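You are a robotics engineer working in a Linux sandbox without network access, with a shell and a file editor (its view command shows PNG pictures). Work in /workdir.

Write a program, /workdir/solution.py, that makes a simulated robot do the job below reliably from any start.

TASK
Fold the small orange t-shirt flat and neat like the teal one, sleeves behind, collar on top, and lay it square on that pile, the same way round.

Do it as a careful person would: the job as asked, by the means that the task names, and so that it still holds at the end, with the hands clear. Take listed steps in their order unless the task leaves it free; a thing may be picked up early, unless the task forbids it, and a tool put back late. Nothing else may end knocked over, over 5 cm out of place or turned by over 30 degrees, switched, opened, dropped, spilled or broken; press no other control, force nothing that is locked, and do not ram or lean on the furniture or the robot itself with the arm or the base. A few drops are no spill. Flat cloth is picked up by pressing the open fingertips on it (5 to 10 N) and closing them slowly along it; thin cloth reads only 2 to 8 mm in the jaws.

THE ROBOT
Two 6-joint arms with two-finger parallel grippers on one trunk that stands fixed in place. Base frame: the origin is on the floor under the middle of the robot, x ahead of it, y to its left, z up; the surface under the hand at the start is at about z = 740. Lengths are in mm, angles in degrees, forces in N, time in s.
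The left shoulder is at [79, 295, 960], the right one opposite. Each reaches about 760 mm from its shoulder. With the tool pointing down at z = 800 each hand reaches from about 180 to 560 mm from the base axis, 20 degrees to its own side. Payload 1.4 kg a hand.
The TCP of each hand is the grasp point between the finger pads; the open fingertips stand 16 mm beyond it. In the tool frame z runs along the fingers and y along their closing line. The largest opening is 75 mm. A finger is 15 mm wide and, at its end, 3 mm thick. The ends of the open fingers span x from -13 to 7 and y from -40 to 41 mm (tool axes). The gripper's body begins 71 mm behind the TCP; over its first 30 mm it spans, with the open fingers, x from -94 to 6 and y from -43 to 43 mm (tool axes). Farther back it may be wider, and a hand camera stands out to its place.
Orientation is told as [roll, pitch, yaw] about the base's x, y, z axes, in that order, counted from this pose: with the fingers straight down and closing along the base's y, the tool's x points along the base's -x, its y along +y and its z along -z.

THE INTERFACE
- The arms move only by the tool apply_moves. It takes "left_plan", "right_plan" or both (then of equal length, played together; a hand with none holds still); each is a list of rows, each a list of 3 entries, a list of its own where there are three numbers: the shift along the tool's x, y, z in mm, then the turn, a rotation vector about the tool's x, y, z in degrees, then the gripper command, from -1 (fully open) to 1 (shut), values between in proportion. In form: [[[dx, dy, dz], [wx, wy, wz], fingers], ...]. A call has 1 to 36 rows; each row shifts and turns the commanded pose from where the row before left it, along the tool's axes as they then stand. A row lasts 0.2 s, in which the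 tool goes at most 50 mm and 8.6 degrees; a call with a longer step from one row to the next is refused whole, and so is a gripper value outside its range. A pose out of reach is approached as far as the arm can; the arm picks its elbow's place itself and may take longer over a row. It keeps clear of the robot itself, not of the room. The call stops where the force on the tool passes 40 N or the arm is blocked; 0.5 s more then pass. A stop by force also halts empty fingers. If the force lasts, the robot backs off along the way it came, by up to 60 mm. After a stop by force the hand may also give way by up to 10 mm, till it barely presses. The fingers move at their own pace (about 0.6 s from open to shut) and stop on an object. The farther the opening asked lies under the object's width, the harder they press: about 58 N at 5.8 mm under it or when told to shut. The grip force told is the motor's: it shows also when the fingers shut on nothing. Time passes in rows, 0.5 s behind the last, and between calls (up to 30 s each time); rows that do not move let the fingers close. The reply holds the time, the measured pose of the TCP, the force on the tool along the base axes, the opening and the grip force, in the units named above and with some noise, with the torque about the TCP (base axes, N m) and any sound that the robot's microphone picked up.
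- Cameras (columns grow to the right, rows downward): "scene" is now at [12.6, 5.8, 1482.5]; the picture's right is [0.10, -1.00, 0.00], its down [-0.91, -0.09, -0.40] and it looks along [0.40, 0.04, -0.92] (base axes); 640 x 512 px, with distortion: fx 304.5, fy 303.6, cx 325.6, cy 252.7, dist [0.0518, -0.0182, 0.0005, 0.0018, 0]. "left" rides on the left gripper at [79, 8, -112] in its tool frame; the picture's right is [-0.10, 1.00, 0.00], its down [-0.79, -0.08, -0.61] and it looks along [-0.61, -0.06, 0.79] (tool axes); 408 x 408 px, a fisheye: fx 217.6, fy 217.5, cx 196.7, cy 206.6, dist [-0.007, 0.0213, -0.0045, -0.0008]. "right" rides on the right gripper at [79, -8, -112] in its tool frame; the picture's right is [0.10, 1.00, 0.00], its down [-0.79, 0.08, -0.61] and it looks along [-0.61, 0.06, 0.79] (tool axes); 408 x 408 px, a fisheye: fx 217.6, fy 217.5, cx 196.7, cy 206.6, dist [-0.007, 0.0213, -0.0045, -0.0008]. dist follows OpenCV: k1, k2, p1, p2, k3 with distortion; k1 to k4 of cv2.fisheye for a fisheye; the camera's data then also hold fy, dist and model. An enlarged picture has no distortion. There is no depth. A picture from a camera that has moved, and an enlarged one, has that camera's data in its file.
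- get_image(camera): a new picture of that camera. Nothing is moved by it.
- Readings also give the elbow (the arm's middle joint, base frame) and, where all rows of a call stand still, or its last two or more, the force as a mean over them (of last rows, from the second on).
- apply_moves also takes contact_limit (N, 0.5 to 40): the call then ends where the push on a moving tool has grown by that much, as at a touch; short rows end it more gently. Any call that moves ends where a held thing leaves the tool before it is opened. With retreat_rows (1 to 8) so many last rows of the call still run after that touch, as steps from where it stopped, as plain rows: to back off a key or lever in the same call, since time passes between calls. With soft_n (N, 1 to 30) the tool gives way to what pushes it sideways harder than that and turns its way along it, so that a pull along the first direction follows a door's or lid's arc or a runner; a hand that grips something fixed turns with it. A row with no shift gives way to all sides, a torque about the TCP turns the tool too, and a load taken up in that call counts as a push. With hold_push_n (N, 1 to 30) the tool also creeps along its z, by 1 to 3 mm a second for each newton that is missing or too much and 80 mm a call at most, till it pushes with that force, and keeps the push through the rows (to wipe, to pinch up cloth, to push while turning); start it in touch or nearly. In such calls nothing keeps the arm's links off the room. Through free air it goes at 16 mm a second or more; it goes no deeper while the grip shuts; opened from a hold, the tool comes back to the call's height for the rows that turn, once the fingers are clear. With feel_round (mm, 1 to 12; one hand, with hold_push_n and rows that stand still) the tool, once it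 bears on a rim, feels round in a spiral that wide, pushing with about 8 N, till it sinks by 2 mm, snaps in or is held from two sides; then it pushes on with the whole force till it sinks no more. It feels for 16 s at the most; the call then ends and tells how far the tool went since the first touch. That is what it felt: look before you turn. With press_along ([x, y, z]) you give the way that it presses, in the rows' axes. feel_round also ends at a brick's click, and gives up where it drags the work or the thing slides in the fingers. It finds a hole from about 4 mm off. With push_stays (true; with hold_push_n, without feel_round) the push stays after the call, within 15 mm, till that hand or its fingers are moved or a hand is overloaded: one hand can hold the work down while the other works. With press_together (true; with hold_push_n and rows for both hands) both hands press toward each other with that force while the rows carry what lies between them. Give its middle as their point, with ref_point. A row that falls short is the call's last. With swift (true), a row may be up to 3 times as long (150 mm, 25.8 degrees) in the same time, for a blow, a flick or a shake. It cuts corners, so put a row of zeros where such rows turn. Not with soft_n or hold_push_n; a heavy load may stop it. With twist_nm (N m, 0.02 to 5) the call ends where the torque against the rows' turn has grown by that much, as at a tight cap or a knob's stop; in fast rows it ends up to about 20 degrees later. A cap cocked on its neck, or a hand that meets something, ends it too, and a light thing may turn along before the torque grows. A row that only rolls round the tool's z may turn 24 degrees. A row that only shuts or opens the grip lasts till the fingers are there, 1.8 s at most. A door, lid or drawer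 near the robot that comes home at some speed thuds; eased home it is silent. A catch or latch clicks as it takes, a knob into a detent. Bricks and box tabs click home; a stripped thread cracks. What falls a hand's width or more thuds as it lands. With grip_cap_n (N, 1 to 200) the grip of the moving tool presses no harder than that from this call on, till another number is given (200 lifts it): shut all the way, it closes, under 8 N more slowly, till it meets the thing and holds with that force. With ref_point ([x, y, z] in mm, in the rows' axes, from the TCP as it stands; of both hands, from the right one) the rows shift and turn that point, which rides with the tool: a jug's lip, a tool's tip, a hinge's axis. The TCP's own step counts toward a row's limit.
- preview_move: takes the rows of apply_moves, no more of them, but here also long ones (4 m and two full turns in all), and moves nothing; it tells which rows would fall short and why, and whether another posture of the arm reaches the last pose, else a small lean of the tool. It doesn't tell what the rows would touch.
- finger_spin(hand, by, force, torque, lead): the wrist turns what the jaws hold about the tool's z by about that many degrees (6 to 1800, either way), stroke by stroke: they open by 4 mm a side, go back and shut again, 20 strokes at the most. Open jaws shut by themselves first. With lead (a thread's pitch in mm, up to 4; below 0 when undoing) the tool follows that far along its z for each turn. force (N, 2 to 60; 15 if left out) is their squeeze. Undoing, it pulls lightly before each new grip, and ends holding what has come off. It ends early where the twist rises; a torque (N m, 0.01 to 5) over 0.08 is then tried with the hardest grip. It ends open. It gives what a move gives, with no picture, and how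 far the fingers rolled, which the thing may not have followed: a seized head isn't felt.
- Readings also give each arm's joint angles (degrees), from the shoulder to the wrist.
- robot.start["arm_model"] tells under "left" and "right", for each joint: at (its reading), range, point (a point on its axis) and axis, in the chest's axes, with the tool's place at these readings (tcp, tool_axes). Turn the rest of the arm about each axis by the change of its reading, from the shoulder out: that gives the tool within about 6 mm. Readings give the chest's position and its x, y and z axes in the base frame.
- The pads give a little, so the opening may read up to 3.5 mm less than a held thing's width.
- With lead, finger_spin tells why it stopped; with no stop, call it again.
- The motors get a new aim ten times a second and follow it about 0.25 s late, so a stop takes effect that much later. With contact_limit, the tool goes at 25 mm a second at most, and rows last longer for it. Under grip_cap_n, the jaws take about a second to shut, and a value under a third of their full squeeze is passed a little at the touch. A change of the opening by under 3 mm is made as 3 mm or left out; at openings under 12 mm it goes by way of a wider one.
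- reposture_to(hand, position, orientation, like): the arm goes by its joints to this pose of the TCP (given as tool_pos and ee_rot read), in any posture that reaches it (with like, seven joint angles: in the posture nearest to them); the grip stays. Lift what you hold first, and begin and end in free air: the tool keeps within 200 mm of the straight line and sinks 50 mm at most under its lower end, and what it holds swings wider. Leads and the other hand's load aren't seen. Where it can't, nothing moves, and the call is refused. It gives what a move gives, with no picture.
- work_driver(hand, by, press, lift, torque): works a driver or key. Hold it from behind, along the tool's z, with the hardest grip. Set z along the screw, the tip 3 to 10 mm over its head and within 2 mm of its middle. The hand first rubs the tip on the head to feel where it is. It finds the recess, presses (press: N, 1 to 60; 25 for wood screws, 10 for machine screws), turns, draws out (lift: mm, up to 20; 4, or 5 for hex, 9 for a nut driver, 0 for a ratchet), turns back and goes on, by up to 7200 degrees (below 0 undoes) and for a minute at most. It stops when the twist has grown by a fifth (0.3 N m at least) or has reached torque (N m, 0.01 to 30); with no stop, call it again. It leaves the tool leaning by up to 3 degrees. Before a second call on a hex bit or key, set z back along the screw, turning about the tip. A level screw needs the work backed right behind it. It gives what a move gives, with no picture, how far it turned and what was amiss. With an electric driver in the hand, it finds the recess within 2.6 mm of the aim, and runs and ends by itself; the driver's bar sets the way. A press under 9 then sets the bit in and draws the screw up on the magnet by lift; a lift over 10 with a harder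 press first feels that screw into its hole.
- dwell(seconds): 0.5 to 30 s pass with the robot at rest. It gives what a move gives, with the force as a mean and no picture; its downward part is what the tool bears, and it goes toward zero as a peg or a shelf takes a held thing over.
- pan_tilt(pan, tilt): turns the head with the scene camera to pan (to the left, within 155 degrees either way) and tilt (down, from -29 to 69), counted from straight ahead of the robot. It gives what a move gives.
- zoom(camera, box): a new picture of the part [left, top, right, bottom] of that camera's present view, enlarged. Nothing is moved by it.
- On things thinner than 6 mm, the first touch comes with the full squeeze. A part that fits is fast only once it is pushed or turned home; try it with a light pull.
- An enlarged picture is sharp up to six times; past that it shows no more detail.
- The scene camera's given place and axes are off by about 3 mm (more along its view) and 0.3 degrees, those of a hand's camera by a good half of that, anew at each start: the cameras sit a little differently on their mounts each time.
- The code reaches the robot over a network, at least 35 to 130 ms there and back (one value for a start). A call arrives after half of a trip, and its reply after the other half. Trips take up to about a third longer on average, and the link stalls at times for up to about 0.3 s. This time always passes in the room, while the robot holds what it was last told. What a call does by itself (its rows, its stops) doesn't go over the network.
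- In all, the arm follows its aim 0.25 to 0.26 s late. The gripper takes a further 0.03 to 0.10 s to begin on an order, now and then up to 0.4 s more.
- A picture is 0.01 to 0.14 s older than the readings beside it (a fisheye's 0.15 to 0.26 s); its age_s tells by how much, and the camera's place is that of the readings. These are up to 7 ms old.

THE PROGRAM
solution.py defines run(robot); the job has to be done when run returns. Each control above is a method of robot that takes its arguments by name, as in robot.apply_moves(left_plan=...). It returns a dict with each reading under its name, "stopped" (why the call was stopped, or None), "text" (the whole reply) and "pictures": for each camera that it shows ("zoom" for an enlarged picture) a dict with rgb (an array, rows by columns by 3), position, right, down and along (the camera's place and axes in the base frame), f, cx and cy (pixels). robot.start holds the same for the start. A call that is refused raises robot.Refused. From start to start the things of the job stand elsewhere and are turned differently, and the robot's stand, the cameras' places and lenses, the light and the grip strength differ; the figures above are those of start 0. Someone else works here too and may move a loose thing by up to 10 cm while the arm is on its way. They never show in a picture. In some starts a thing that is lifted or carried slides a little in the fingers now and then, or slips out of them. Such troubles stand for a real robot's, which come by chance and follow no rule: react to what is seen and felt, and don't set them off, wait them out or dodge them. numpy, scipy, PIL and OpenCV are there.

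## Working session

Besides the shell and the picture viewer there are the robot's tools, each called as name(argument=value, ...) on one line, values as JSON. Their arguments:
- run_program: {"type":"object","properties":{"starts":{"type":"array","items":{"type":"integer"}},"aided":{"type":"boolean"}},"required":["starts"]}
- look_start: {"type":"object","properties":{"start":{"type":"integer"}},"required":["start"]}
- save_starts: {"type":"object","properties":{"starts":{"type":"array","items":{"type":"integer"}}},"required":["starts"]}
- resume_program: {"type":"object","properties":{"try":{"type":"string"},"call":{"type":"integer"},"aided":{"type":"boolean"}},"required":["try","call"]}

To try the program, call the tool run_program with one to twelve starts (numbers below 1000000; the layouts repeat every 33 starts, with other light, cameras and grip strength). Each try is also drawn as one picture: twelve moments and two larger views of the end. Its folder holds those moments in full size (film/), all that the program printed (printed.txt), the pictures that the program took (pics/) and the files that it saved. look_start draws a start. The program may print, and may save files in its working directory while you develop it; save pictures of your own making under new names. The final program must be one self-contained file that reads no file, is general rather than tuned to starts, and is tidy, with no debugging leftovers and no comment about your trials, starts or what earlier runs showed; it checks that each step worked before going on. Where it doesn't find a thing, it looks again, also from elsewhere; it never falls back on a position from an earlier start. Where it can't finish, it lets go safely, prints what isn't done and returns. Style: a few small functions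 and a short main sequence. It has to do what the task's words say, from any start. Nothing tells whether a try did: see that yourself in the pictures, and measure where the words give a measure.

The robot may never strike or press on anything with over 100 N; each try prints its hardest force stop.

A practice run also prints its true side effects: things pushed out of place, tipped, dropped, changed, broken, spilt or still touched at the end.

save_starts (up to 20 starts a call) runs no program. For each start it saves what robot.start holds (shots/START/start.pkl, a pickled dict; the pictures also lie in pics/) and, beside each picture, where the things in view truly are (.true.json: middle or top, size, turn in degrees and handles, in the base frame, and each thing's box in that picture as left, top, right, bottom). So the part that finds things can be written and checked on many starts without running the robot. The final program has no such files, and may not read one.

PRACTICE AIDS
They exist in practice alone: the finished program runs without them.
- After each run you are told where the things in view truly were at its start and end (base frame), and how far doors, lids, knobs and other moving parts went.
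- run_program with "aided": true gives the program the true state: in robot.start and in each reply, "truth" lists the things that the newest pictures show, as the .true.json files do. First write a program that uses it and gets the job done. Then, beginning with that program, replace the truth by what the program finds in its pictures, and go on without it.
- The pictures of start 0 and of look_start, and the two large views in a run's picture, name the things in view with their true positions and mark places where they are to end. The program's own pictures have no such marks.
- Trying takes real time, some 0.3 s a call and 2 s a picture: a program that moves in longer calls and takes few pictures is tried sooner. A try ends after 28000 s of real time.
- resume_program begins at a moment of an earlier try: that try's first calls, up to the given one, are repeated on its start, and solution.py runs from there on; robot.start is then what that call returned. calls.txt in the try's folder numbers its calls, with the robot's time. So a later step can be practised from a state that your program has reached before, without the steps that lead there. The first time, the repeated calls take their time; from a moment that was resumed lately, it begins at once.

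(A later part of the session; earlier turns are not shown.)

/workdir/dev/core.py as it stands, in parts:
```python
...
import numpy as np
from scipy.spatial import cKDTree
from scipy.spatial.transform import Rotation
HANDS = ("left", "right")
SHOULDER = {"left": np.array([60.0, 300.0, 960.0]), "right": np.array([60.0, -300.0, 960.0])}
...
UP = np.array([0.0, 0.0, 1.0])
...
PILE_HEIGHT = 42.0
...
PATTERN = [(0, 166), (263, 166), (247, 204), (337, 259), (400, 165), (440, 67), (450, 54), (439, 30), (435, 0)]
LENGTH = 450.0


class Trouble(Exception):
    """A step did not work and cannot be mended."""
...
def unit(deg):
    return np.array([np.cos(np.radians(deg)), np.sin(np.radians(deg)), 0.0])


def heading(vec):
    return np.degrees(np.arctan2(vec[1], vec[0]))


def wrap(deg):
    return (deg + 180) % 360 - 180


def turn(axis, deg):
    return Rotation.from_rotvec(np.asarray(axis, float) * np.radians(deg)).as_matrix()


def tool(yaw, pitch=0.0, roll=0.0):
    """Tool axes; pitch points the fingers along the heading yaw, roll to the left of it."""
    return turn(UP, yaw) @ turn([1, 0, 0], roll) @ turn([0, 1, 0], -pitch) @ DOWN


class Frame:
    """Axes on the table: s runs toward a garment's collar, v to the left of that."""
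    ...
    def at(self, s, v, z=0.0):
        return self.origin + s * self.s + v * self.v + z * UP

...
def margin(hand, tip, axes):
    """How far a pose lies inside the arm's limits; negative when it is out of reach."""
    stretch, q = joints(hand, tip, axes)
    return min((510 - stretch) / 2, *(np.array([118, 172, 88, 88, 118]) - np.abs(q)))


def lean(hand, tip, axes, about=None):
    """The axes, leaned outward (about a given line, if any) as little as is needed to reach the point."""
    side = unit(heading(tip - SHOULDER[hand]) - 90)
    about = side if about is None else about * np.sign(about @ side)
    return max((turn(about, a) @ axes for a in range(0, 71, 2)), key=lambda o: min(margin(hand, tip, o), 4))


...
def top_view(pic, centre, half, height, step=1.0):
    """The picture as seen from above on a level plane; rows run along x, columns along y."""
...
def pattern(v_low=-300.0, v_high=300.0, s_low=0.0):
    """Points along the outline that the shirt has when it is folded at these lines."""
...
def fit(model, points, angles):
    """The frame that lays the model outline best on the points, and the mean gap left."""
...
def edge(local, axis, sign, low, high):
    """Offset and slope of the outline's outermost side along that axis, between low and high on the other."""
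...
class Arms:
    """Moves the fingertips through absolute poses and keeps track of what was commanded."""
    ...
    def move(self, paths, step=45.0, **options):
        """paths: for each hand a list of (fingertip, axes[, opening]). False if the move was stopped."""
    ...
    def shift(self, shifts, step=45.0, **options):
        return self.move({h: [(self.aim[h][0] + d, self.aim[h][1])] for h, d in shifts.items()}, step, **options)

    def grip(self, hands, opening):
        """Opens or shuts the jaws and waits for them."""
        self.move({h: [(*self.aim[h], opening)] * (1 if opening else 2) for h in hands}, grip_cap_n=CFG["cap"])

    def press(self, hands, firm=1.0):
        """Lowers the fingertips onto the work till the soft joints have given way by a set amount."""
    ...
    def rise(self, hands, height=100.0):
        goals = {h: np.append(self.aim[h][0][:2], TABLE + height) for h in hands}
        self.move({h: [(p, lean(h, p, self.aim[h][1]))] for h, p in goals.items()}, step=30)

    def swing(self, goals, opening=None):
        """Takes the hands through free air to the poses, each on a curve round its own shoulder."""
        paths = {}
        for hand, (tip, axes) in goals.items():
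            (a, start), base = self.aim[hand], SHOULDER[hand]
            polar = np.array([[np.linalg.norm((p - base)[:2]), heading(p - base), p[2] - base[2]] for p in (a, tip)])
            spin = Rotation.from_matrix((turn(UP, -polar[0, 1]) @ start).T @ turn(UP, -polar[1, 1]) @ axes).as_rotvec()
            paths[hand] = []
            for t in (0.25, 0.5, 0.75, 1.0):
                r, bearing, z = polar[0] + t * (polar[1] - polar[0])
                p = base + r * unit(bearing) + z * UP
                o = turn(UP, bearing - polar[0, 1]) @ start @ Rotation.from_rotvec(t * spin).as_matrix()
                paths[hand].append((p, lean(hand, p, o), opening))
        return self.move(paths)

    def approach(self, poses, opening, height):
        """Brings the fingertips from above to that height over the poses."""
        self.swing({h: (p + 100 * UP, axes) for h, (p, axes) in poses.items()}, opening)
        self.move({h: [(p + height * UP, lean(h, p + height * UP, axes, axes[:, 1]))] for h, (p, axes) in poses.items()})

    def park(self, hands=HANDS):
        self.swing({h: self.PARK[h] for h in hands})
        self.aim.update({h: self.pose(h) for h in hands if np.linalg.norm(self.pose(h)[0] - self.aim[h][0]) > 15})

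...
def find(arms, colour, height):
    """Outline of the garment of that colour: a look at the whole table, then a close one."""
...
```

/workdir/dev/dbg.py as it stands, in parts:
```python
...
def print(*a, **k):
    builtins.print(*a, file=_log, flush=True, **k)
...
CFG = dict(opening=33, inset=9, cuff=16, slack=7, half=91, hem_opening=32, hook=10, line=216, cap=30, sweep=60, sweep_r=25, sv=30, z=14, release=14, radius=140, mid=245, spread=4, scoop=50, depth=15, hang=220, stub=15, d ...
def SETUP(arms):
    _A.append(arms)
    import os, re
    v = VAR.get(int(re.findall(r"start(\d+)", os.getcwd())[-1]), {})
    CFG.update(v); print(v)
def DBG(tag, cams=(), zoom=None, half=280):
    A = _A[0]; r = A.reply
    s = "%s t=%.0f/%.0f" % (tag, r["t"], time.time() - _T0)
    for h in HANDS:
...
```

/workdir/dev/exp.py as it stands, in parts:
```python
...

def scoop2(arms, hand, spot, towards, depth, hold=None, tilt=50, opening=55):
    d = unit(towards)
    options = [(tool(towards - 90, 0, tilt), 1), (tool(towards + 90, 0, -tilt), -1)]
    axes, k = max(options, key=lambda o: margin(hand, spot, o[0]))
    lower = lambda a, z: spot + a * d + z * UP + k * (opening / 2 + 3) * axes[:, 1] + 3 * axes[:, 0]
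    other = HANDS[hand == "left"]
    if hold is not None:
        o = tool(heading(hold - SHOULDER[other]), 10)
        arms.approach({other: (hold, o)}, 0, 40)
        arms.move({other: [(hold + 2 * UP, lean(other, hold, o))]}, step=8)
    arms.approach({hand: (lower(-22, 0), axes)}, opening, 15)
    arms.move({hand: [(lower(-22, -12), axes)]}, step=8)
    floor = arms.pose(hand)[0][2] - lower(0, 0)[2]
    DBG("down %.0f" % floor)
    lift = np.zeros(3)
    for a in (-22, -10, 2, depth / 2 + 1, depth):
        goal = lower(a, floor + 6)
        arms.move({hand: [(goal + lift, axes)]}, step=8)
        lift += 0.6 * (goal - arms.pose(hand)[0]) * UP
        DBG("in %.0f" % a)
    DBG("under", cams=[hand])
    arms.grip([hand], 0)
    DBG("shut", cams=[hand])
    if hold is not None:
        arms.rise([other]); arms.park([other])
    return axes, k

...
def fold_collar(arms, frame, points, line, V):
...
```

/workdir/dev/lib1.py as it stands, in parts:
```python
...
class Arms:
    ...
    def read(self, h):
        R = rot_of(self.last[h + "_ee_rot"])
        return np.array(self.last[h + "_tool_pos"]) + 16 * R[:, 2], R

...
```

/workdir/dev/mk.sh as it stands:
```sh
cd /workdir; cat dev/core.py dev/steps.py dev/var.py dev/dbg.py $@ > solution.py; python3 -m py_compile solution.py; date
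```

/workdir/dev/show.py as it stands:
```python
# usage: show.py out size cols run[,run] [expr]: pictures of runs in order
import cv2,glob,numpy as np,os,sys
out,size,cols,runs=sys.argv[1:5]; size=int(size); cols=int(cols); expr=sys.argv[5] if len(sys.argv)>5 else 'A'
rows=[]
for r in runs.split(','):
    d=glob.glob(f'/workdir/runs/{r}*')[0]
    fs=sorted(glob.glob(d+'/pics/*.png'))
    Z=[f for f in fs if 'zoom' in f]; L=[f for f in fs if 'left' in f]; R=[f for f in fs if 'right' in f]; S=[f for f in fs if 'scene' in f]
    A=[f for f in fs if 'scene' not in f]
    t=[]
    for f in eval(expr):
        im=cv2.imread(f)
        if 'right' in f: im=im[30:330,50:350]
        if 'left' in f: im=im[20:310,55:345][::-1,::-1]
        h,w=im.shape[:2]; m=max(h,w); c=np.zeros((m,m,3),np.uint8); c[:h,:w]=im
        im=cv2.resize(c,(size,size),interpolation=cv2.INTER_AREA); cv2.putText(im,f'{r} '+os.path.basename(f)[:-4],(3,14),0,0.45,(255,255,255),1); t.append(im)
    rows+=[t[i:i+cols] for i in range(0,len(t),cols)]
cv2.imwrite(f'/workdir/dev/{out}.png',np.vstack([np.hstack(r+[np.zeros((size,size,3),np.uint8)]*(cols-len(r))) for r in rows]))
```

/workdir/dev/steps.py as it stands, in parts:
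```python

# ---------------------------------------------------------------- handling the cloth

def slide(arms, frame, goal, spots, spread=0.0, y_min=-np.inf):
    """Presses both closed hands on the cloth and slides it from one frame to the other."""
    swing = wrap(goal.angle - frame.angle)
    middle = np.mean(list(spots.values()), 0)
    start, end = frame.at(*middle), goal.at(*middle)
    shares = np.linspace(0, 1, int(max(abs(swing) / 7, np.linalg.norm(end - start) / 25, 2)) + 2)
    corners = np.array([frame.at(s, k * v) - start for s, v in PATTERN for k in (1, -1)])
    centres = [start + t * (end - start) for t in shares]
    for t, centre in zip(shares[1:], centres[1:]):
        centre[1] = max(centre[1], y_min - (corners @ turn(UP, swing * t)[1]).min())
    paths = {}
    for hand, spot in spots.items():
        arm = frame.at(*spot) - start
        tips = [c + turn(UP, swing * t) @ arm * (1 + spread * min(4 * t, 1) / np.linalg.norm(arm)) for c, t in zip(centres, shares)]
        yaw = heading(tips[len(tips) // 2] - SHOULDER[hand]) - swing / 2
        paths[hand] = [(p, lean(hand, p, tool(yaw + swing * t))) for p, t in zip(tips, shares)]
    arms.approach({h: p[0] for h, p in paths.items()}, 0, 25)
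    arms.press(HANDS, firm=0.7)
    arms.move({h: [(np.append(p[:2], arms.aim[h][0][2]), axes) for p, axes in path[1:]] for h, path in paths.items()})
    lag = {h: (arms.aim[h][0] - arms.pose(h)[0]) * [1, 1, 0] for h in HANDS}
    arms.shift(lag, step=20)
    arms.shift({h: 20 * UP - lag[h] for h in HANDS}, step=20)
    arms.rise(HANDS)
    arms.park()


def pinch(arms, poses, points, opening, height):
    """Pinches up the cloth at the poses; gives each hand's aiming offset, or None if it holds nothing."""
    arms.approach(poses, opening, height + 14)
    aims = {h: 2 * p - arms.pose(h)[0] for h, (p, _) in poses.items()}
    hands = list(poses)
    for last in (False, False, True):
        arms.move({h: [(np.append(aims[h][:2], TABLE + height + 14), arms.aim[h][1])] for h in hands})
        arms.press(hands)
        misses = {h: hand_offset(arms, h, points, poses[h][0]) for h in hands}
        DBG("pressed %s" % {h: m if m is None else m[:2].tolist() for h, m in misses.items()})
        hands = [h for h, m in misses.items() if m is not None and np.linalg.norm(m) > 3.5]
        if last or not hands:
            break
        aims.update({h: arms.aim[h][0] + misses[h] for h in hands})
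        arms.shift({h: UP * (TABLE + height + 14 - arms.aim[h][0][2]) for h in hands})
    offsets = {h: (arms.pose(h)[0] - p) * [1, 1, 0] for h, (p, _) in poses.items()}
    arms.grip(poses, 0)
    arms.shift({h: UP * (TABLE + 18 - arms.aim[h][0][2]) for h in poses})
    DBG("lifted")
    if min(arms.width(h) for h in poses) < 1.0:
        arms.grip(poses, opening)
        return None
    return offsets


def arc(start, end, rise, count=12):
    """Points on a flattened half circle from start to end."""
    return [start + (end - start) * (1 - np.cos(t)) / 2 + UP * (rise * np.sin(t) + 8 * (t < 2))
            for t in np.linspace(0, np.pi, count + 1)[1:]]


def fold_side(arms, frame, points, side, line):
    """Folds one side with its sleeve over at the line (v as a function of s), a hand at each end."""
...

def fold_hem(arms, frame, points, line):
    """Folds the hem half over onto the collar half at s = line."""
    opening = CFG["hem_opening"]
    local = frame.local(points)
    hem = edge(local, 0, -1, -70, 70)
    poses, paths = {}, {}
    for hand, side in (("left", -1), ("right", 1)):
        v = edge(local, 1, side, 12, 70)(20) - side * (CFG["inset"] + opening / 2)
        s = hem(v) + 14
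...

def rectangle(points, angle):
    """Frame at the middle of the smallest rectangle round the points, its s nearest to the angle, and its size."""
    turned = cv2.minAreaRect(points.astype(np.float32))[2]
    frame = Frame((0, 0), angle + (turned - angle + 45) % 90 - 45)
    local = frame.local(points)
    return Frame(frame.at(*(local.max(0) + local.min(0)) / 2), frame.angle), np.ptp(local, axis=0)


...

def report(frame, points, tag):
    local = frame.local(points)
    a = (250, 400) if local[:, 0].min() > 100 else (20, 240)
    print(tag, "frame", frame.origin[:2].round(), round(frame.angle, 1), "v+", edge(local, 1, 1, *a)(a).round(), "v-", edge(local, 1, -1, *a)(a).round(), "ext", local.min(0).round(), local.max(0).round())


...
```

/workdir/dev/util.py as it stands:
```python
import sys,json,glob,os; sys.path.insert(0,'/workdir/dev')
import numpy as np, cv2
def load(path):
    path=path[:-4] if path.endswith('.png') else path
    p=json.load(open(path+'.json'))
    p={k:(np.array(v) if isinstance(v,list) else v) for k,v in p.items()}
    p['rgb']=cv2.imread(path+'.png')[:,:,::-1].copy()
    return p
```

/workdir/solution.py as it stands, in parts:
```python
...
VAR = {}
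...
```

View /workdir/dev/a.png

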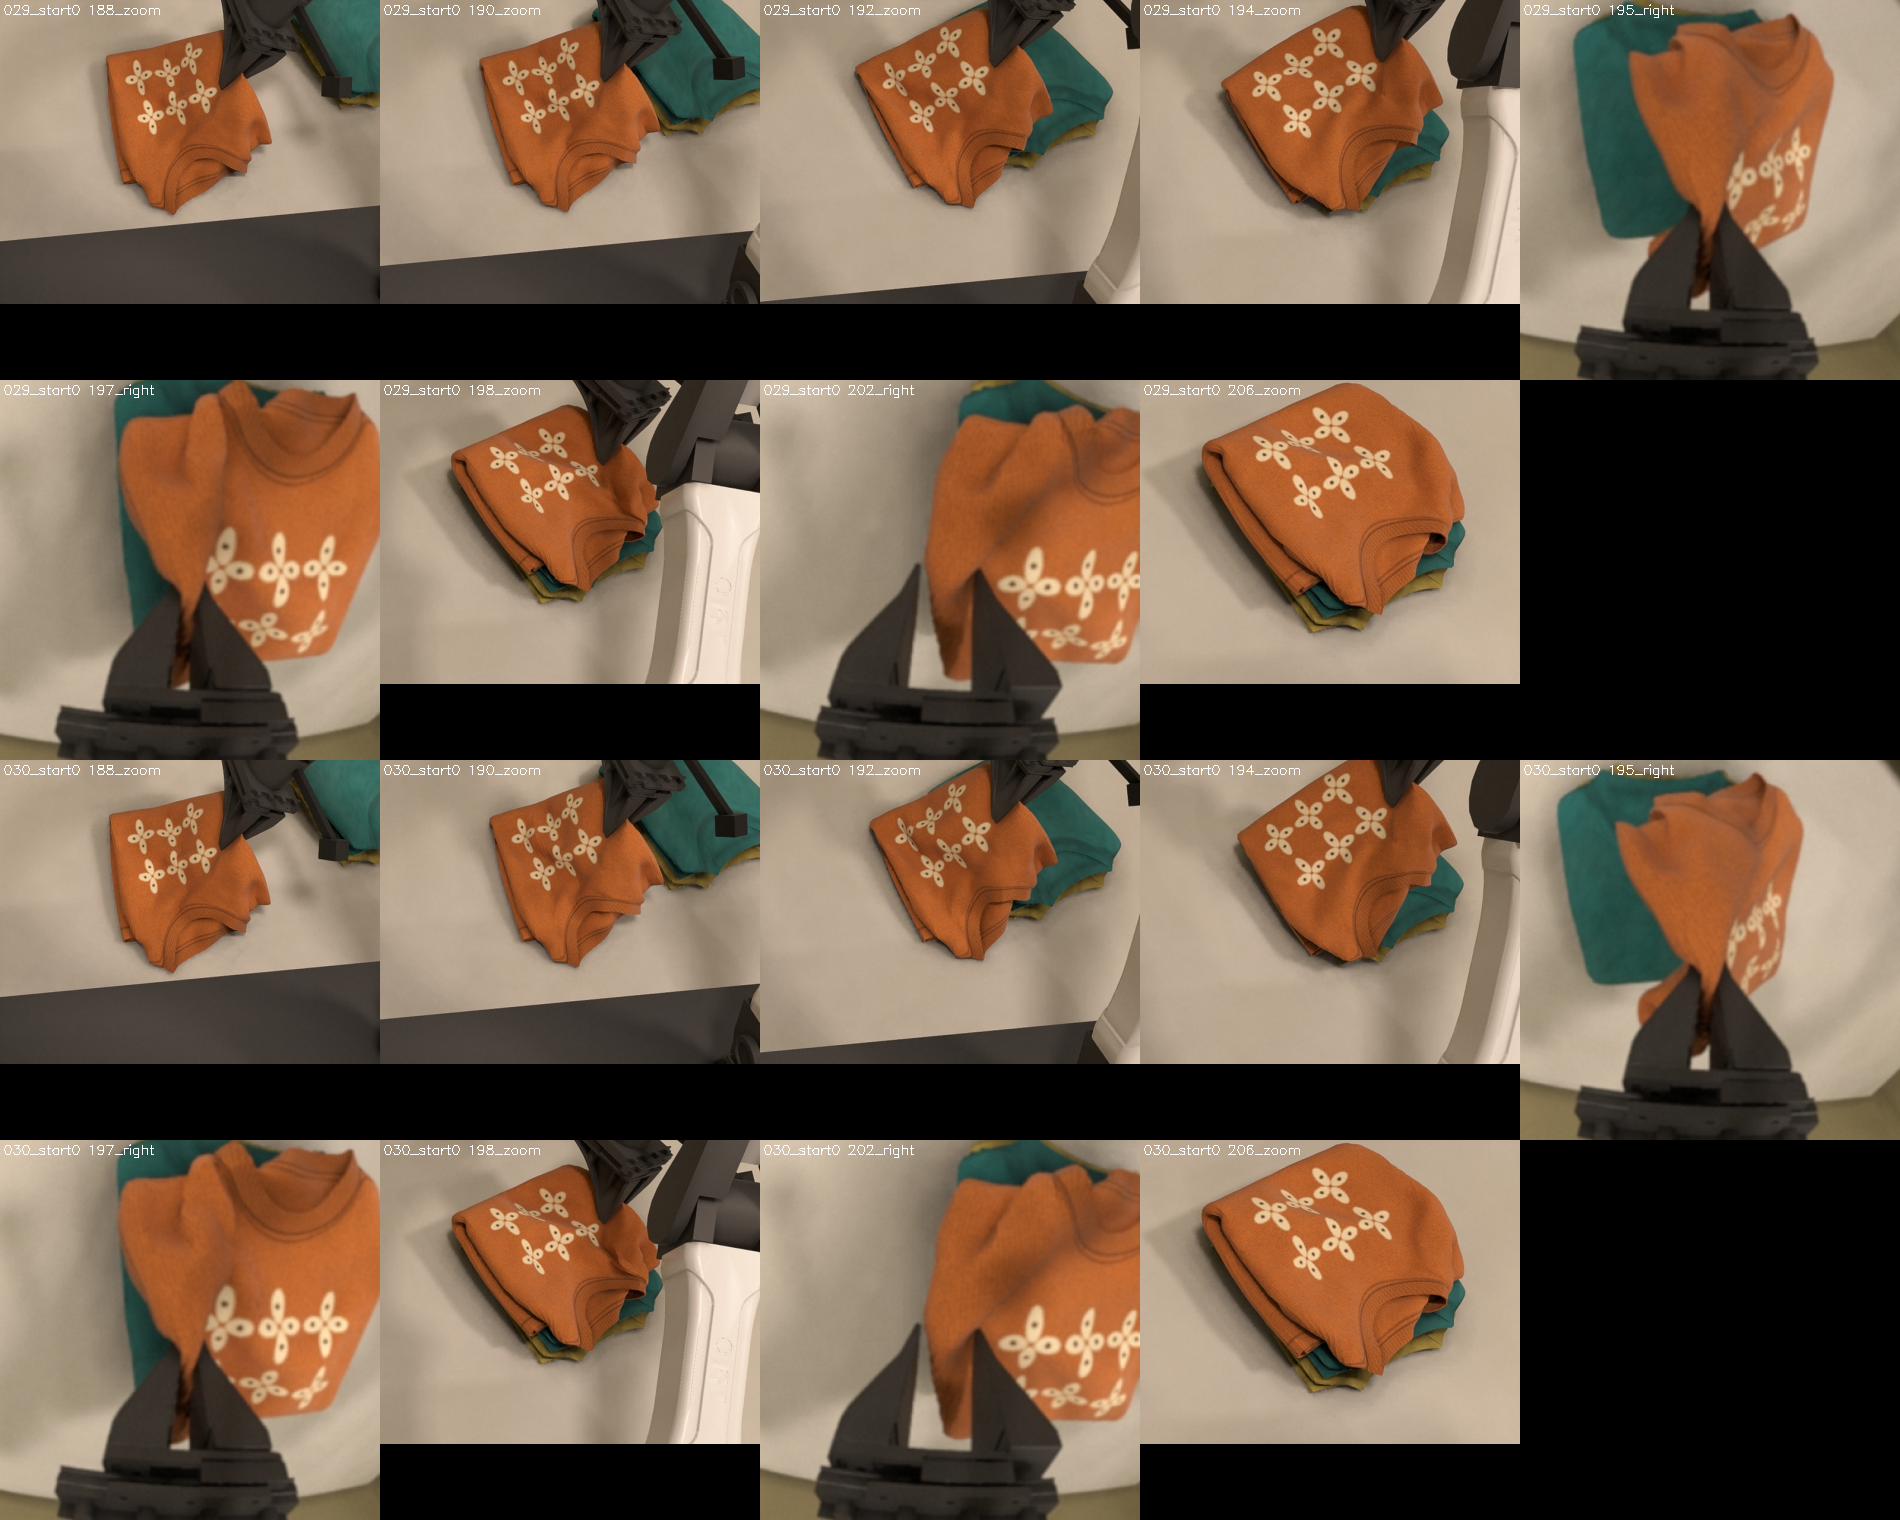

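```bash
cd /workdir/dev; cat > t5.py <<'E'
from util import *
from core import *
ims=[]
f=Frame((449,-390),24)
for path,h in [('028_start0/pics/162_zoom',40),('029_start0/pics/206_zoom',45),('029_start0/pics/206_zoom',68),('028_start0/pics/164_zoom',15)]:
    p=load('/workdir/runs/'+path)
    c=f.origin if '164' not in path else np.array([320,-19.])
    im=top_view(p,c,180,h,0.75)[:,:,::-1].clip(0,255).astype(np.uint8).copy()
    g=f if '164' not in path else Frame(c,3)
    q=np.array([g.at(a*114.5,b*94.5)[:2] for a,b in((1,1),(1,-1),(-1,-1),(-1,1))])
    cv2.polylines(im,[np.int32((q-c[:2]+180)/0.75)[:,::-1].copy()],True,(255,0,0),1)
    ims.append(im[::-1,::-1])
cv2.imwrite('a.png',np.hstack(ims))
E
python3 t5.py
```

```text
(no output)
```

View /workdir/dev/a.png

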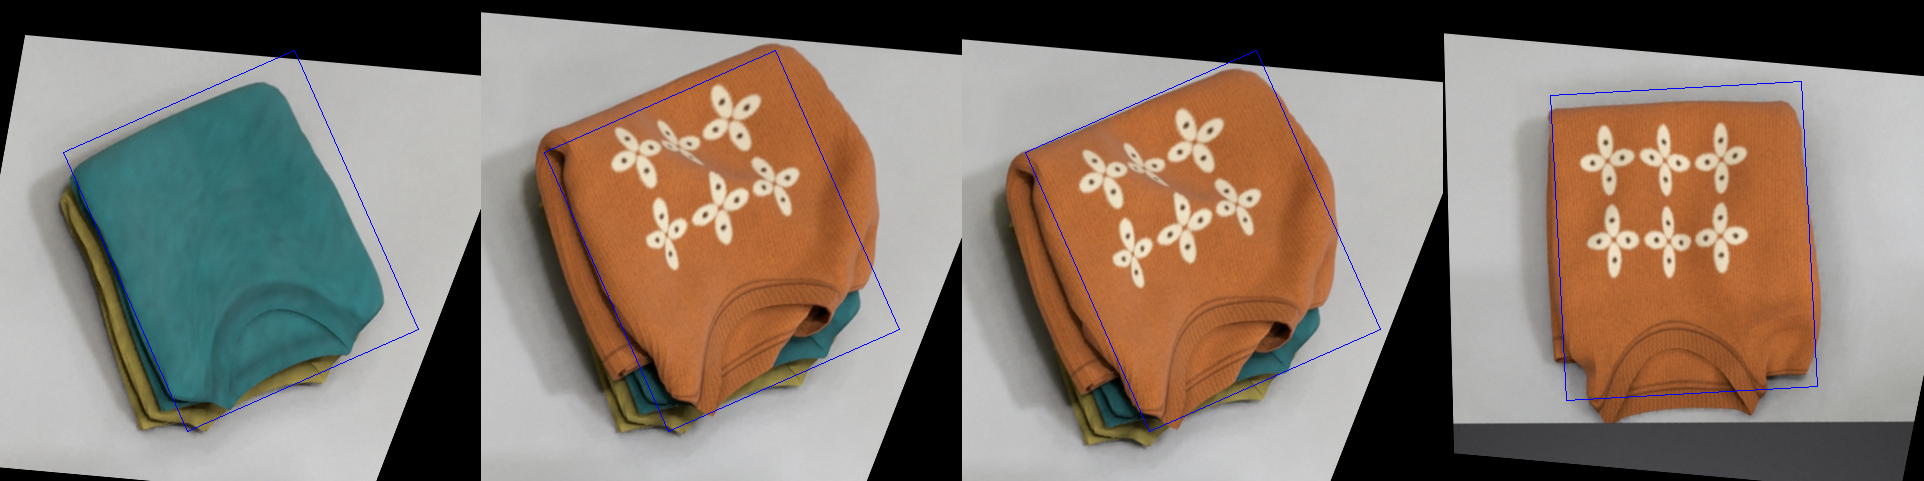

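```bash
cd /workdir/dev; python3 show.py a 460 4 027_start0 "[L[1],R[2],L[2],R[3],L[3],R[4],L[4],Z[-1]]"
```

```text
(no output)
```

View /workdir/dev/a.png

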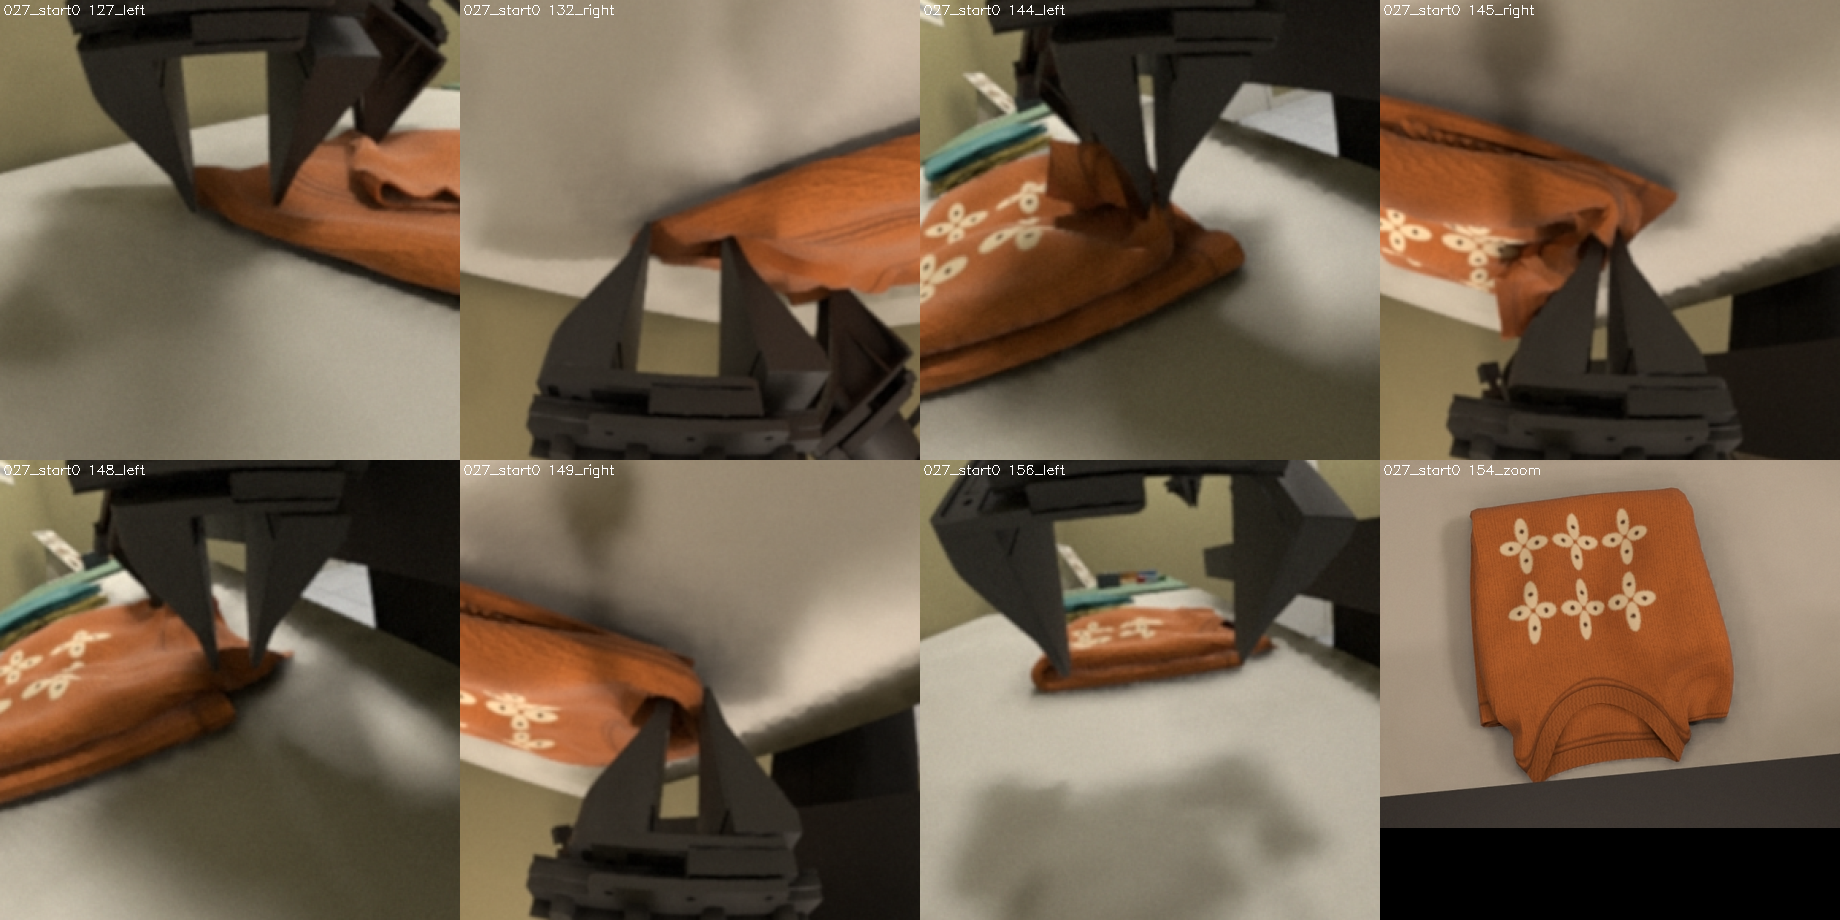

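```bash
cd /workdir; cp dev/steps.py dev/steps_old.py; cp dev/exp.py dev/exp_tow.py; python3 - <<'E'
s=open('dev/steps_old.py').read()
def part(a,b): return s[s.index(a):s.index(b)]
new='''
# ---------------------------------------------------------------- handling the cloth

def slide(arms, frame, goal, spots, points, spread=0.0, low=(-np.inf, -np.inf), apart=0.0):
    """Presses both closed hands on the cloth and slides it from one frame to the other, keeping it above low."""
    swing = wrap(goal.angle - frame.angle)
    middle = np.mean(list(spots.values()), 0)
    start, end = frame.at(*middle), goal.at(*middle)
    shares = np.linspace(0, 1, int(max(abs(swing) / 7, np.linalg.norm(end - start) / 25, 2)) + 2)
    centres = [start + t * (end - start) for t in shares]
    for t, centre in zip(shares[1:], centres[1:]):
        centre[:2] = np.maximum(centre[:2], low - ((points - start[:2]) @ turn(UP, swing * t)[:2, :2].T).min(0))
    paths = {}
    for hand, spot in spots.items():
        arm = frame.at(*spot) - start
        tips = [c + turn(UP, swing * t) @ arm * (1 + spread * min(4 * t, 1) / np.linalg.norm(arm)) for c, t in zip(centres, shares)]
        yaw = heading(-arm) if apart else heading(tips[len(tips) // 2] - SHOULDER[hand]) - swing / 2
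        paths[hand] = [(p, lean(hand, p, tool(yaw + swing * t, apart))) for p, t in zip(tips, shares)]
    arms.approach({h: p[0] for h, p in paths.items()}, 0, 35)
    arms.press(HANDS, firm=0.7)
    arms.move({h: [(np.append(p[:2], arms.aim[h][0][2]), axes) for p, axes in path[1:]] for h, path in paths.items()})
    lag = {h: (arms.aim[h][0] - arms.pose(h)[0]) * [1, 1, 0] for h in HANDS}
    arms.shift(lag, step=20)
    arms.shift({h: 30 * UP - lag[h] for h in HANDS}, step=20)
    arms.rise(HANDS)
    arms.park()


'''+part('def pinch','def fold_hem')+'''def fold_collar(arms, frame, points):
    """Takes the strip by its shoulders and folds the collar half over onto the hem half."""
    V = CFG["collar"]
    opening, slant = V["opening"], V["slant"]
    local = frame.local(points)
    hem = edge(local, 0, -1, -70, 70)(0)
    line = (hem + LENGTH - 20) / 2
    poses, paths, wipes = {}, {}, {}
    for hand, side in (("left", 1), ("right", -1)):
        corner = np.array([V["s"], edge(local, 1, side, 330, 410)(415) - side * V["inset"]])
        out = unit(side * slant)[:2]
        middle, inner = corner - out * opening / 2, corner - out * opening
        start, end = frame.at(*middle), frame.at(2 * line - inner[0] + V["short"], inner[1] + side * V["taut"], V["z"])
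        path = []
        for t, p in zip(np.linspace(0, 1, 21), [start] + arc(start, end, V["rise"] * (inner[0] - line), 20)):
            yaw = frame.angle - side * (90 - np.interp(t, [0, 0.5, 1], [slant, 0, -V["end"]]))
            towards = frame.angle - side * np.interp(t, [0, 0.4], [90 - slant, 90])
            axes = turn(unit(towards - 90), V["lean"]) @ tool(yaw)
            axes = lean(hand, p, axes, None if t else axes[:, 1])
            path.append((p + 3 * axes[:, 0], axes))
        poses[hand], paths[hand] = path[0], path[1:]
        wipes[hand] = -V["wipe"] * unit(frame.angle - side * V["wdir"]) - V["dip"] * UP
    offsets = pinch(arms, poses, points, opening, 7)
    if offsets is not None:
        arms.move({h: [(p + offsets[h] * max(0, 1 - i / 10), o) for i, (p, o) in enumerate(path)] for h, path in paths.items()})
        DBG("over", cams=HANDS, zoom=frame.at(110, 0), half=170)
        arms.grip(HANDS, 14)
        ends = {h: arms.aim[h][0] + wipes[h] for h in HANDS}
        arms.move({h: [(p, lean(h, p, arms.aim[h][1]))] for h, p in ends.items()}, step=15)
    arms.rise(HANDS)
    arms.park()
    return offsets is not None


'''+part('def rectangle','def scoop')+'''def packet(points, angle):
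    """Frame at the packet's point of balance along its length, and half its width."""
    box, size = rectangle(points, angle)
    local = box.local(points)
    s = size[0] / 2 - BALANCE
    left, right = (edge(local, 1, k, -50, size[0] / 2 - 30) for k in (1, -1))
    slope = np.degrees(np.arctan((left[1] + right[1]) / 2))
    return Frame(box.at(s, (left(s) + right(s)) / 2), box.angle + slope), (left(s) - right(s)) / 2


def tow_path(start, goal, count=14):
    """Frames through which a packet passes that trails behind its right edge, and how sharply it turns."""
    t = np.linspace(0, 1, count + 1)
    ends = [start.at(0, TRAIL - 70), goal.at(0, TRAIL - 70 + CFG["tow"]["back"])]
    span = np.linalg.norm(ends[1] - ends[0])
    curve = CubicHermiteSpline([0, 1], ends, [-span * start.v, -span * goal.v])
    angles = [heading(d) + 90 for d in curve(t, 1)]
    frames = [Frame(p - (TRAIL - 70) * unit(a + 90), a) for p, a in zip(curve(t), angles)]
    return frames, np.abs(np.diff(angles)) * count / span


def scoop_axes(angle, tilt):
    return tool(angle, 0, tilt)


def runway(here, pile):
    """A place within both hands' reach from which the packet can be towed onto the pile in a gentle curve."""
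    def cost(frame):
        if (np.linalg.norm(frame.origin - SHOULDER["left"]) > 630 or pile.local(frame.at([[-110], [110]], -90))[:, 1].min() < 185
                or margin("right", frame.at(0, -115, 25), scoop_axes(frame.angle, 50)) < 3):
            return np.inf
        bends = tow_path(frame, pile)[1]
        moved = np.linalg.norm(frame.origin - here.origin) + 3 * abs(frame.angle - here.angle)
        return (bends * np.linspace(0.5, 1, len(bends))).max() + moved / 4000 + 0.08 * (frame is not here)
    places = [Frame((x, y), a) for x in range(350, 571, 30) for y in range(-150, 151, 30) for a in range(-24, 19, 6)]
    return min([here] + places, key=cost)


def scoop(arms, frame, half):
    """Slides a finger of the right hand under the packet's right edge, while the left holds it, and grips."""
    opening, depth = 55, CFG["tow"]["depth"]
    axes = scoop_axes(frame.angle, 50)
    at = lambda d, z: frame.at(0, d - half, z) + (opening / 2 + 3) * axes[:, 1] + 3 * axes[:, 0]
    hold = frame.at(0, 40, 2)
    steady = lean("left", hold, tool(heading(hold - SHOULDER["left"]), 10))
    arms.approach({"left": (hold, steady), "right": (at(-22, -25), axes)}, {"left": 0, "right": opening}, 40)
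    arms.move({"left": [(hold, steady)], "right": [(at(-22, -12), axes)]}, step=8)
    floor, lift = arms.pose("right")[0][2] - at(0, 0)[2], 0.0
    DBG("down %.0f" % floor)
    for d in (-22, -10, 2, depth / 2 + 1, depth):
        arms.move({"right": [(at(d, floor + 6 + lift), axes)]}, step=8)
        lift += 0.6 * (at(d, floor + 6) - arms.pose("right")[0])[2]
    DBG("under", cams=["right"])
    arms.grip(["right"], 0)
    DBG("shut", cams=["right"])
    arms.rise(["left"])
    arms.park(["left"])


def tow(arms, start, half, pile):
    """Draws the packet by its raised edge onto the pile and lays the edge down."""
    V = CFG["tow"]
    def pose(frame, v, z, most):
        tip = frame.at(0, v, z)
        return tip, max((scoop_axes(frame.angle, t) for t in range(most, -41, -2)), key=lambda o: min(margin("right", tip, o), 4))
    edge_v, path = V["depth"] - half, []
    for i, frame in enumerate(tow_path(start, pile)[0][1:]):
        over = 95 - pile.local(frame.at(0, edge_v))[1]
        path.append(pose(frame, edge_v, min(45 + 25 * i, np.interp(over, [-20, 70], [V["high"], V["top"]])), max(25, 44 - 6 * i)))
    arms.move({"right": path[:7]}, step=20)
    DBG("tow", zoom=path[6][0] + 70 * pile.v, half=200)
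    arms.move({"right": path[7:]}, step=20)
    DBG("top", zoom=pile.origin, half=200, cams=["right"])
    down = [pose(pile, edge_v + V["back"] - (V["back"] + V["over"]) * np.sin(t * np.pi / 2), V["top"] + t * (V["low"] - V["top"]), 25) for t in (0.25, 0.5, 0.75, 1)]
    down.append(pose(pile, edge_v + V["rest"], V["low"], 25))
    arms.move({"right": down}, step=20)
    DBG("end", cams=["right"])
    arms.grip(["right"], V["open"])
    arms.move({"right": [pose(pile, edge_v + V["rest"] - V["wipe"], V["low"] + V["up"], 25)]}, step=10)
    DBG("free", cams=["right"])
    arms.rise(["right"], 160)
    arms.park()


'''+part('def report','def run')+'''def look_pile(arms):
    pile, size = rectangle(find(arms, "teal", 32), 0)
    print("pile", pile.origin.round(), round(pile.angle, 1), size.round())
    return Frame(pile.at(size[0] / 2 - BALANCE, 0), pile.angle)


def run(robot):
    arms = Arms(robot)
    SETUP(arms)
    robot.pan_tilt(pan=-5, tilt=62)
    half, stage = CFG["half"], CFG["stage"]
    arms.park()
    pile_y = find(arms, "teal", 36)[:, 1].max()
    if stage <= 0:
        points = find(arms, "orange", 3)
        frame, gap = fit(pattern(), points, range(0, 360, 30))
        y_hem = max(-175, pile_y + 50)
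        goal = Frame((495, y_hem), 90)
        swing = wrap(goal.angle - frame.angle)
        d = CFG["radius"] * unit(90 - swing / 2 - frame.angle)[:2]
        slide(arms, frame, goal, {"left": (CFG["mid"], 0) + d, "right": (CFG["mid"], 0) - d}, points, CFG["spread"], (-np.inf, pile_y + 30))
        points = find(arms, "orange", 3)
        frame, gap = fit(pattern(), points, [goal.angle]); print("gap", gap); report(frame, points, "turned")
        if not fold_side(arms, frame, points, 1, lambda s: half): return
        points = find(arms, "orange", 4)
        frame, gap = fit(pattern(v_high=half), points, [90]); report(frame, points, "near")
        slide(arms, frame, Frame((330, y_hem), 90), {"left": (340, CFG["sv"]), "right": (70, CFG["sv"])}, points)
        points = find(arms, "orange", 4)
        frame, gap = fit(pattern(v_high=half), points, [90]); report(frame, points, "slid")
        near = edge(frame.local(points), 1, 1, 20, 400)
        if not fold_side(arms, frame, points, -1, near - 2 * half): return
    if stage <= 1:
        points = find(arms, "orange", 7)
        frame, gap = fit(pattern(-half, half), points, [90]); report(frame, points, "strip")
        slide(arms, frame, Frame((220, max(10, pile_y + 225)), -3), {"left": (380, 0), "right": (50, 0)}, points, 2, (215, pile_y + 30))
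    if stage <= 2:
        points = find(arms, "orange", 7)
        frame, gap = fit(pattern(-half, half), points, [0]); report(frame, points, "radial")
        if not fold_collar(arms, frame, points): return
    pile = look_pile(arms)
    points = find(arms, "orange", 14)
    frame, width = packet(points, 0)
    print("packet", frame.origin.round(), round(frame.angle, 1), round(width), rectangle(points, 0)[1].round())
    if CFG["stop"]: return
    goal = runway(frame, pile)
    if goal is not frame:
        print("runway", goal.origin, goal.angle)
        slide(arms, frame, goal, {"left": (30, 55), "right": (30, -55)}, points, 2, apart=34)
        points = find(arms, "orange", 14)
        frame, width = packet(points, goal.angle)
        print("packet", frame.origin.round(), round(frame.angle, 1), round(width), rectangle(points, 0)[1].round())
    scoop(arms, frame, width)
    tow(arms, frame, width, pile)
    points = find(arms, "orange", PILE_HEIGHT + 18)
    frame, width = packet(points, pile.angle)
    print("final", pile.local(frame.origin).round(), round(frame.angle - pile.angle, 1), round(width), pile.local(points).min(0).round(), pile.local(points).max(0).round())
'''
open('dev/steps.py','w').write(new)
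c=open('dev/core.py').read()
c=c.replace("from scipy.spatial import cKDTree","from scipy.interpolate import CubicHermiteSpline\nfrom scipy.spatial import cKDTree")
c=c.replace("LENGTH = 450.0\n","LENGTH = 450.0\nBALANCE = 105.0\nTRAIL = 155.0\n")
c=c.replace("return self.origin + s * self.s + v * self.v + z * UP","return self.origin + np.multiply(s, self.s) + v * self.v + z * UP")
c=c.replace("paths[hand].append((p, lean(hand, p, o), opening))","paths[hand].append((p, lean(hand, p, o), opening[hand] if isinstance(opening, dict) else opening))")
open('dev/core.py','w').write(c)
d=open('dev/dbg.py').read()
import re
d=re.sub(r"CFG = dict\(.*\)\n","""CFG = dict(opening=33, inset=9, cuff=16, slack=7, half=88, cap=30, sweep=60, sweep_r=25, sv=30, z=14, release=14, radius=140, mid=245, spread=4, stage=0, stop=0,
           collar=dict(opening=30, slant=40, s=423, inset=3, short=24, taut=7, z=26, lean=34, wipe=40, end=20, wdir=35, dip=0, rise=0.75),
           tow=dict(depth=25, high=90, top=135, back=50, over=0, rest=0, low=62, open=30, wipe=45, up=5))
""",d)
d=d.replace("CFG.update(v); print(v)","print(v)\n    for k, x in v.items():\n        if isinstance(x, dict): CFG[k].update(x)\n        else: CFG[k] = x")
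d=d.replace('v = VAR.get(int(re.findall(r"start(\\d+)", os.getcwd())[-1]), {})','v = VAR.get("run%d" % int(re.findall(r"(\\d+)_start", os.getcwd())[-1]), VAR.get(int(re.findall(r"start(\\d+)", os.getcwd())[-1]), {}))')
open('dev/dbg.py','w').write(d)
E
bash dev/mk.sh; cd dev; cat > t4.py <<'E'
from util import *
import time
sys.path.insert(0,'/workdir')
import solution as S
from solution import *
import builtins
P=[]
for s in range(33):
    for f in glob.glob(f'/workdir/shots/{s}/pics/*.true.json'):
        th={x['name']:x for x in json.load(open(f))['things']}
        if 'folded teal t-shirt' in th:
            a=th['folded teal t-shirt']; P.append((s,a['centre'][0],a['centre'][1],a['yaw']%180-90)); break
json.dump(P,open('piles.json','w'))
for s,x,y,a in P:
    pile=Frame((x,y),a); py=max(pile.at(i*114,j*95)[1] for i in (1,-1) for j in (1,-1))
    here=Frame((335,max(10,py+225)-15),2)
    t=time.time(); g=runway(here,pile)
    fr,b=tow_path(g,pile)
    builtins.print(s,(x,y,a),here.origin[:2].round(),'stay' if g is here else (g.origin[:2],g.angle),'bend',b[[0,-1]].round(2),tow_path(here,pile)[1][[0,-1]].round(2),'minx',round(min(f.at(-120,j*90)[0] for f in fr for j in (1,-1))),round(time.time()-t,1))
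E
python3 t4.py
```

```text
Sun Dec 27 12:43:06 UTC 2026
0 (449.0, -390.0, 24.0) [335.  -5.] stay bend [0.02 0.11] [0.02 0.11] minx 212 0.2
1 (364.0, -412.0, 7.0) [335.  -5.] stay bend [0.02 0.05] [0.02 0.05] minx 212 0.2
2 (430.0, -476.0, 31.0) [335.  -5.] stay bend [0.09 0.22] [0.09 0.22] minx 190 0.2
3 (383.0, -424.0, 25.0) [335.  -5.] stay bend [0.15 0.27] [0.15 0.27] minx 168 0.2
4 (392.0, -375.0, 1.0) [335.  -5.] (array([380.,   0.]), 6) bend [0.02 0.01] [0.15 0.15] minx 251 0.2
5 (420.0, -565.0, 20.0) [335.  -5.] stay bend [0.03 0.1 ] [0.03 0.1 ] minx 211 0.2
6 (442.0, -287.0, -29.0) [335.  61.] (array([560.,   0.]), -12) bend [0.04 0.17] [0.55 0.7 ] minx 318 0.1
7 (415.0, -405.0, 10.0) [335.  -5.] stay bend [0.08 0.03] [0.08 0.03] minx 212 0.2
8 (410.0, -393.0, 19.0) [335.  -5.] stay bend [0.03 0.13] [0.03 0.13] minx 212 0.2
9 (367.0, -294.0, -6.0) [335.  22.] (array([410., 120.]), -6) bend [0. 0.] [0.22 0.28] minx 243 0.1
10 (470.0, -477.0, 13.0) [335.  -5.] stay bend [0.11 0.06] [0.11 0.06] minx 212 0.2
11 (333.0, -455.0, 19.0) [335.  -5.] stay bend [0.18 0.26] [0.18 0.26] minx 134 0.2
12 (430.0, -481.0, 29.0) [335.  -5.] stay bend [0.08 0.2 ] [0.08 0.2 ] minx 196 0.2
13 (311.0, -457.0, 5.0) [335.  -5.] stay bend [0.11 0.12] [0.11 0.12] minx 164 0.2
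14 (444.0, -491.0, -23.0) [335.  -5.] (array([560.,   0.]), -6) bend [0.03 0.1 ] [0.3 0.4] minx 318 0.2
15 (552.0, -340.0, 11.0) [335.  -5.] (array([470.,  90.]), 12) bend [0.01 0.  ] [0.46 0.41] minx 334 0.2
16 (436.0, -288.0, 11.0) [335.  37.] (array([380.,   0.]), 12) bend [0.01 0.  ] [0.21 0.15] minx 244 0.1
17 (371.0, -511.0, -11.0) [335.  -5.] (array([470.,   0.]), -12) bend [0.01 0.  ] [0.12 0.18] minx 246 0.2
18 (355.0, -295.0, -12.0) [335.  32.] (array([440.,  90.]), -12) bend [0.01 0.01] [0.25 0.35] minx 229 0.1
19 (355.0, -374.0, 25.0) [335.  -5.] (array([350., 150.]), -24) bend [0.   0.22] [0.25 0.39] minx 130 0.1
20 (469.0, -318.0, 1.0) [335.  -5.] (array([470.,  60.]), -6) bend [0.03 0.02] [0.48 0.48] minx 340 0.1
21 (444.0, -333.0, 32.0) [335.  18.] stay bend [0.07 0.26] [0.07 0.26] minx 209 0.1
22 (359.0, -361.0, -18.0) [335.  -5.] (array([470.,   0.]), -12) bend [0.03 0.01] [0.29 0.41] minx 233 0.2
23 (359.0, -329.0, 2.0) [335.  -5.] stay bend [0.05 0.05] [0.05 0.05] minx 212 0.1
25 (558.0, -482.0, 20.0) [335.  -5.] stay bend [0.17 0.1 ] [0.17 0.1 ] minx 212 0.2
27 (335.0, -469.0, 22.0) [335.  -5.] stay bend [0.19 0.28] [0.19 0.28] minx 125 0.2
28 (328.0, -395.0, -13.0) [335.  -5.] (array([410., -30.]), -12) bend [0.   0.01] [0.11 0.2 ] minx 202 0.2
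29 (431.0, -339.0, 9.0) [335.  -5.] (array([380.,   0.]), 6) bend [0.01 0.01] [0.21 0.16] minx 251 0.1
30 (436.0, -395.0, 31.0) [335.  -5.] stay bend [0.08 0.25] [0.08 0.25] minx 202 0.1
31 (410.0, -361.0, -20.0) [335.  -5.] (array([530., -30.]), -18) bend [0.01 0.  ] [0.43 0.55] minx 284 0.2
32 (307.0, -510.0, -3.0) [335.  -5.] stay bend [0.03 0.01] [0.03 0.01] minx 185 0.2
```

```bash
cd /workdir; cat > dev/var.py <<'E'
_B = dict(opening=33, slant=50, s=427, inset=-2, taut=10)
_C = dict(opening=28, slant=30, s=421, inset=6, taut=6, dip=10)
_R2 = dict(open=60, wipe=15, up=30)
_R3 = dict(over=18, open=45, wipe=25, up=15)
VAR = {0: {}, 2: dict(tow=_R2), 5: dict(tow=_R3), 6: {},
       11: dict(collar=_B), 14: dict(collar=_B, tow=_R2), 15: dict(collar=_B, tow=_R3), 18: dict(collar=_B, tow=_R2),
       19: dict(collar=_C), 24: dict(collar=_C, tow=_R2), 25: dict(collar=_C, tow=_R3), 26: dict(collar=_C, tow=_R3)}
E
bash dev/mk.sh
```

```text
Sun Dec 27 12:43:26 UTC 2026
```

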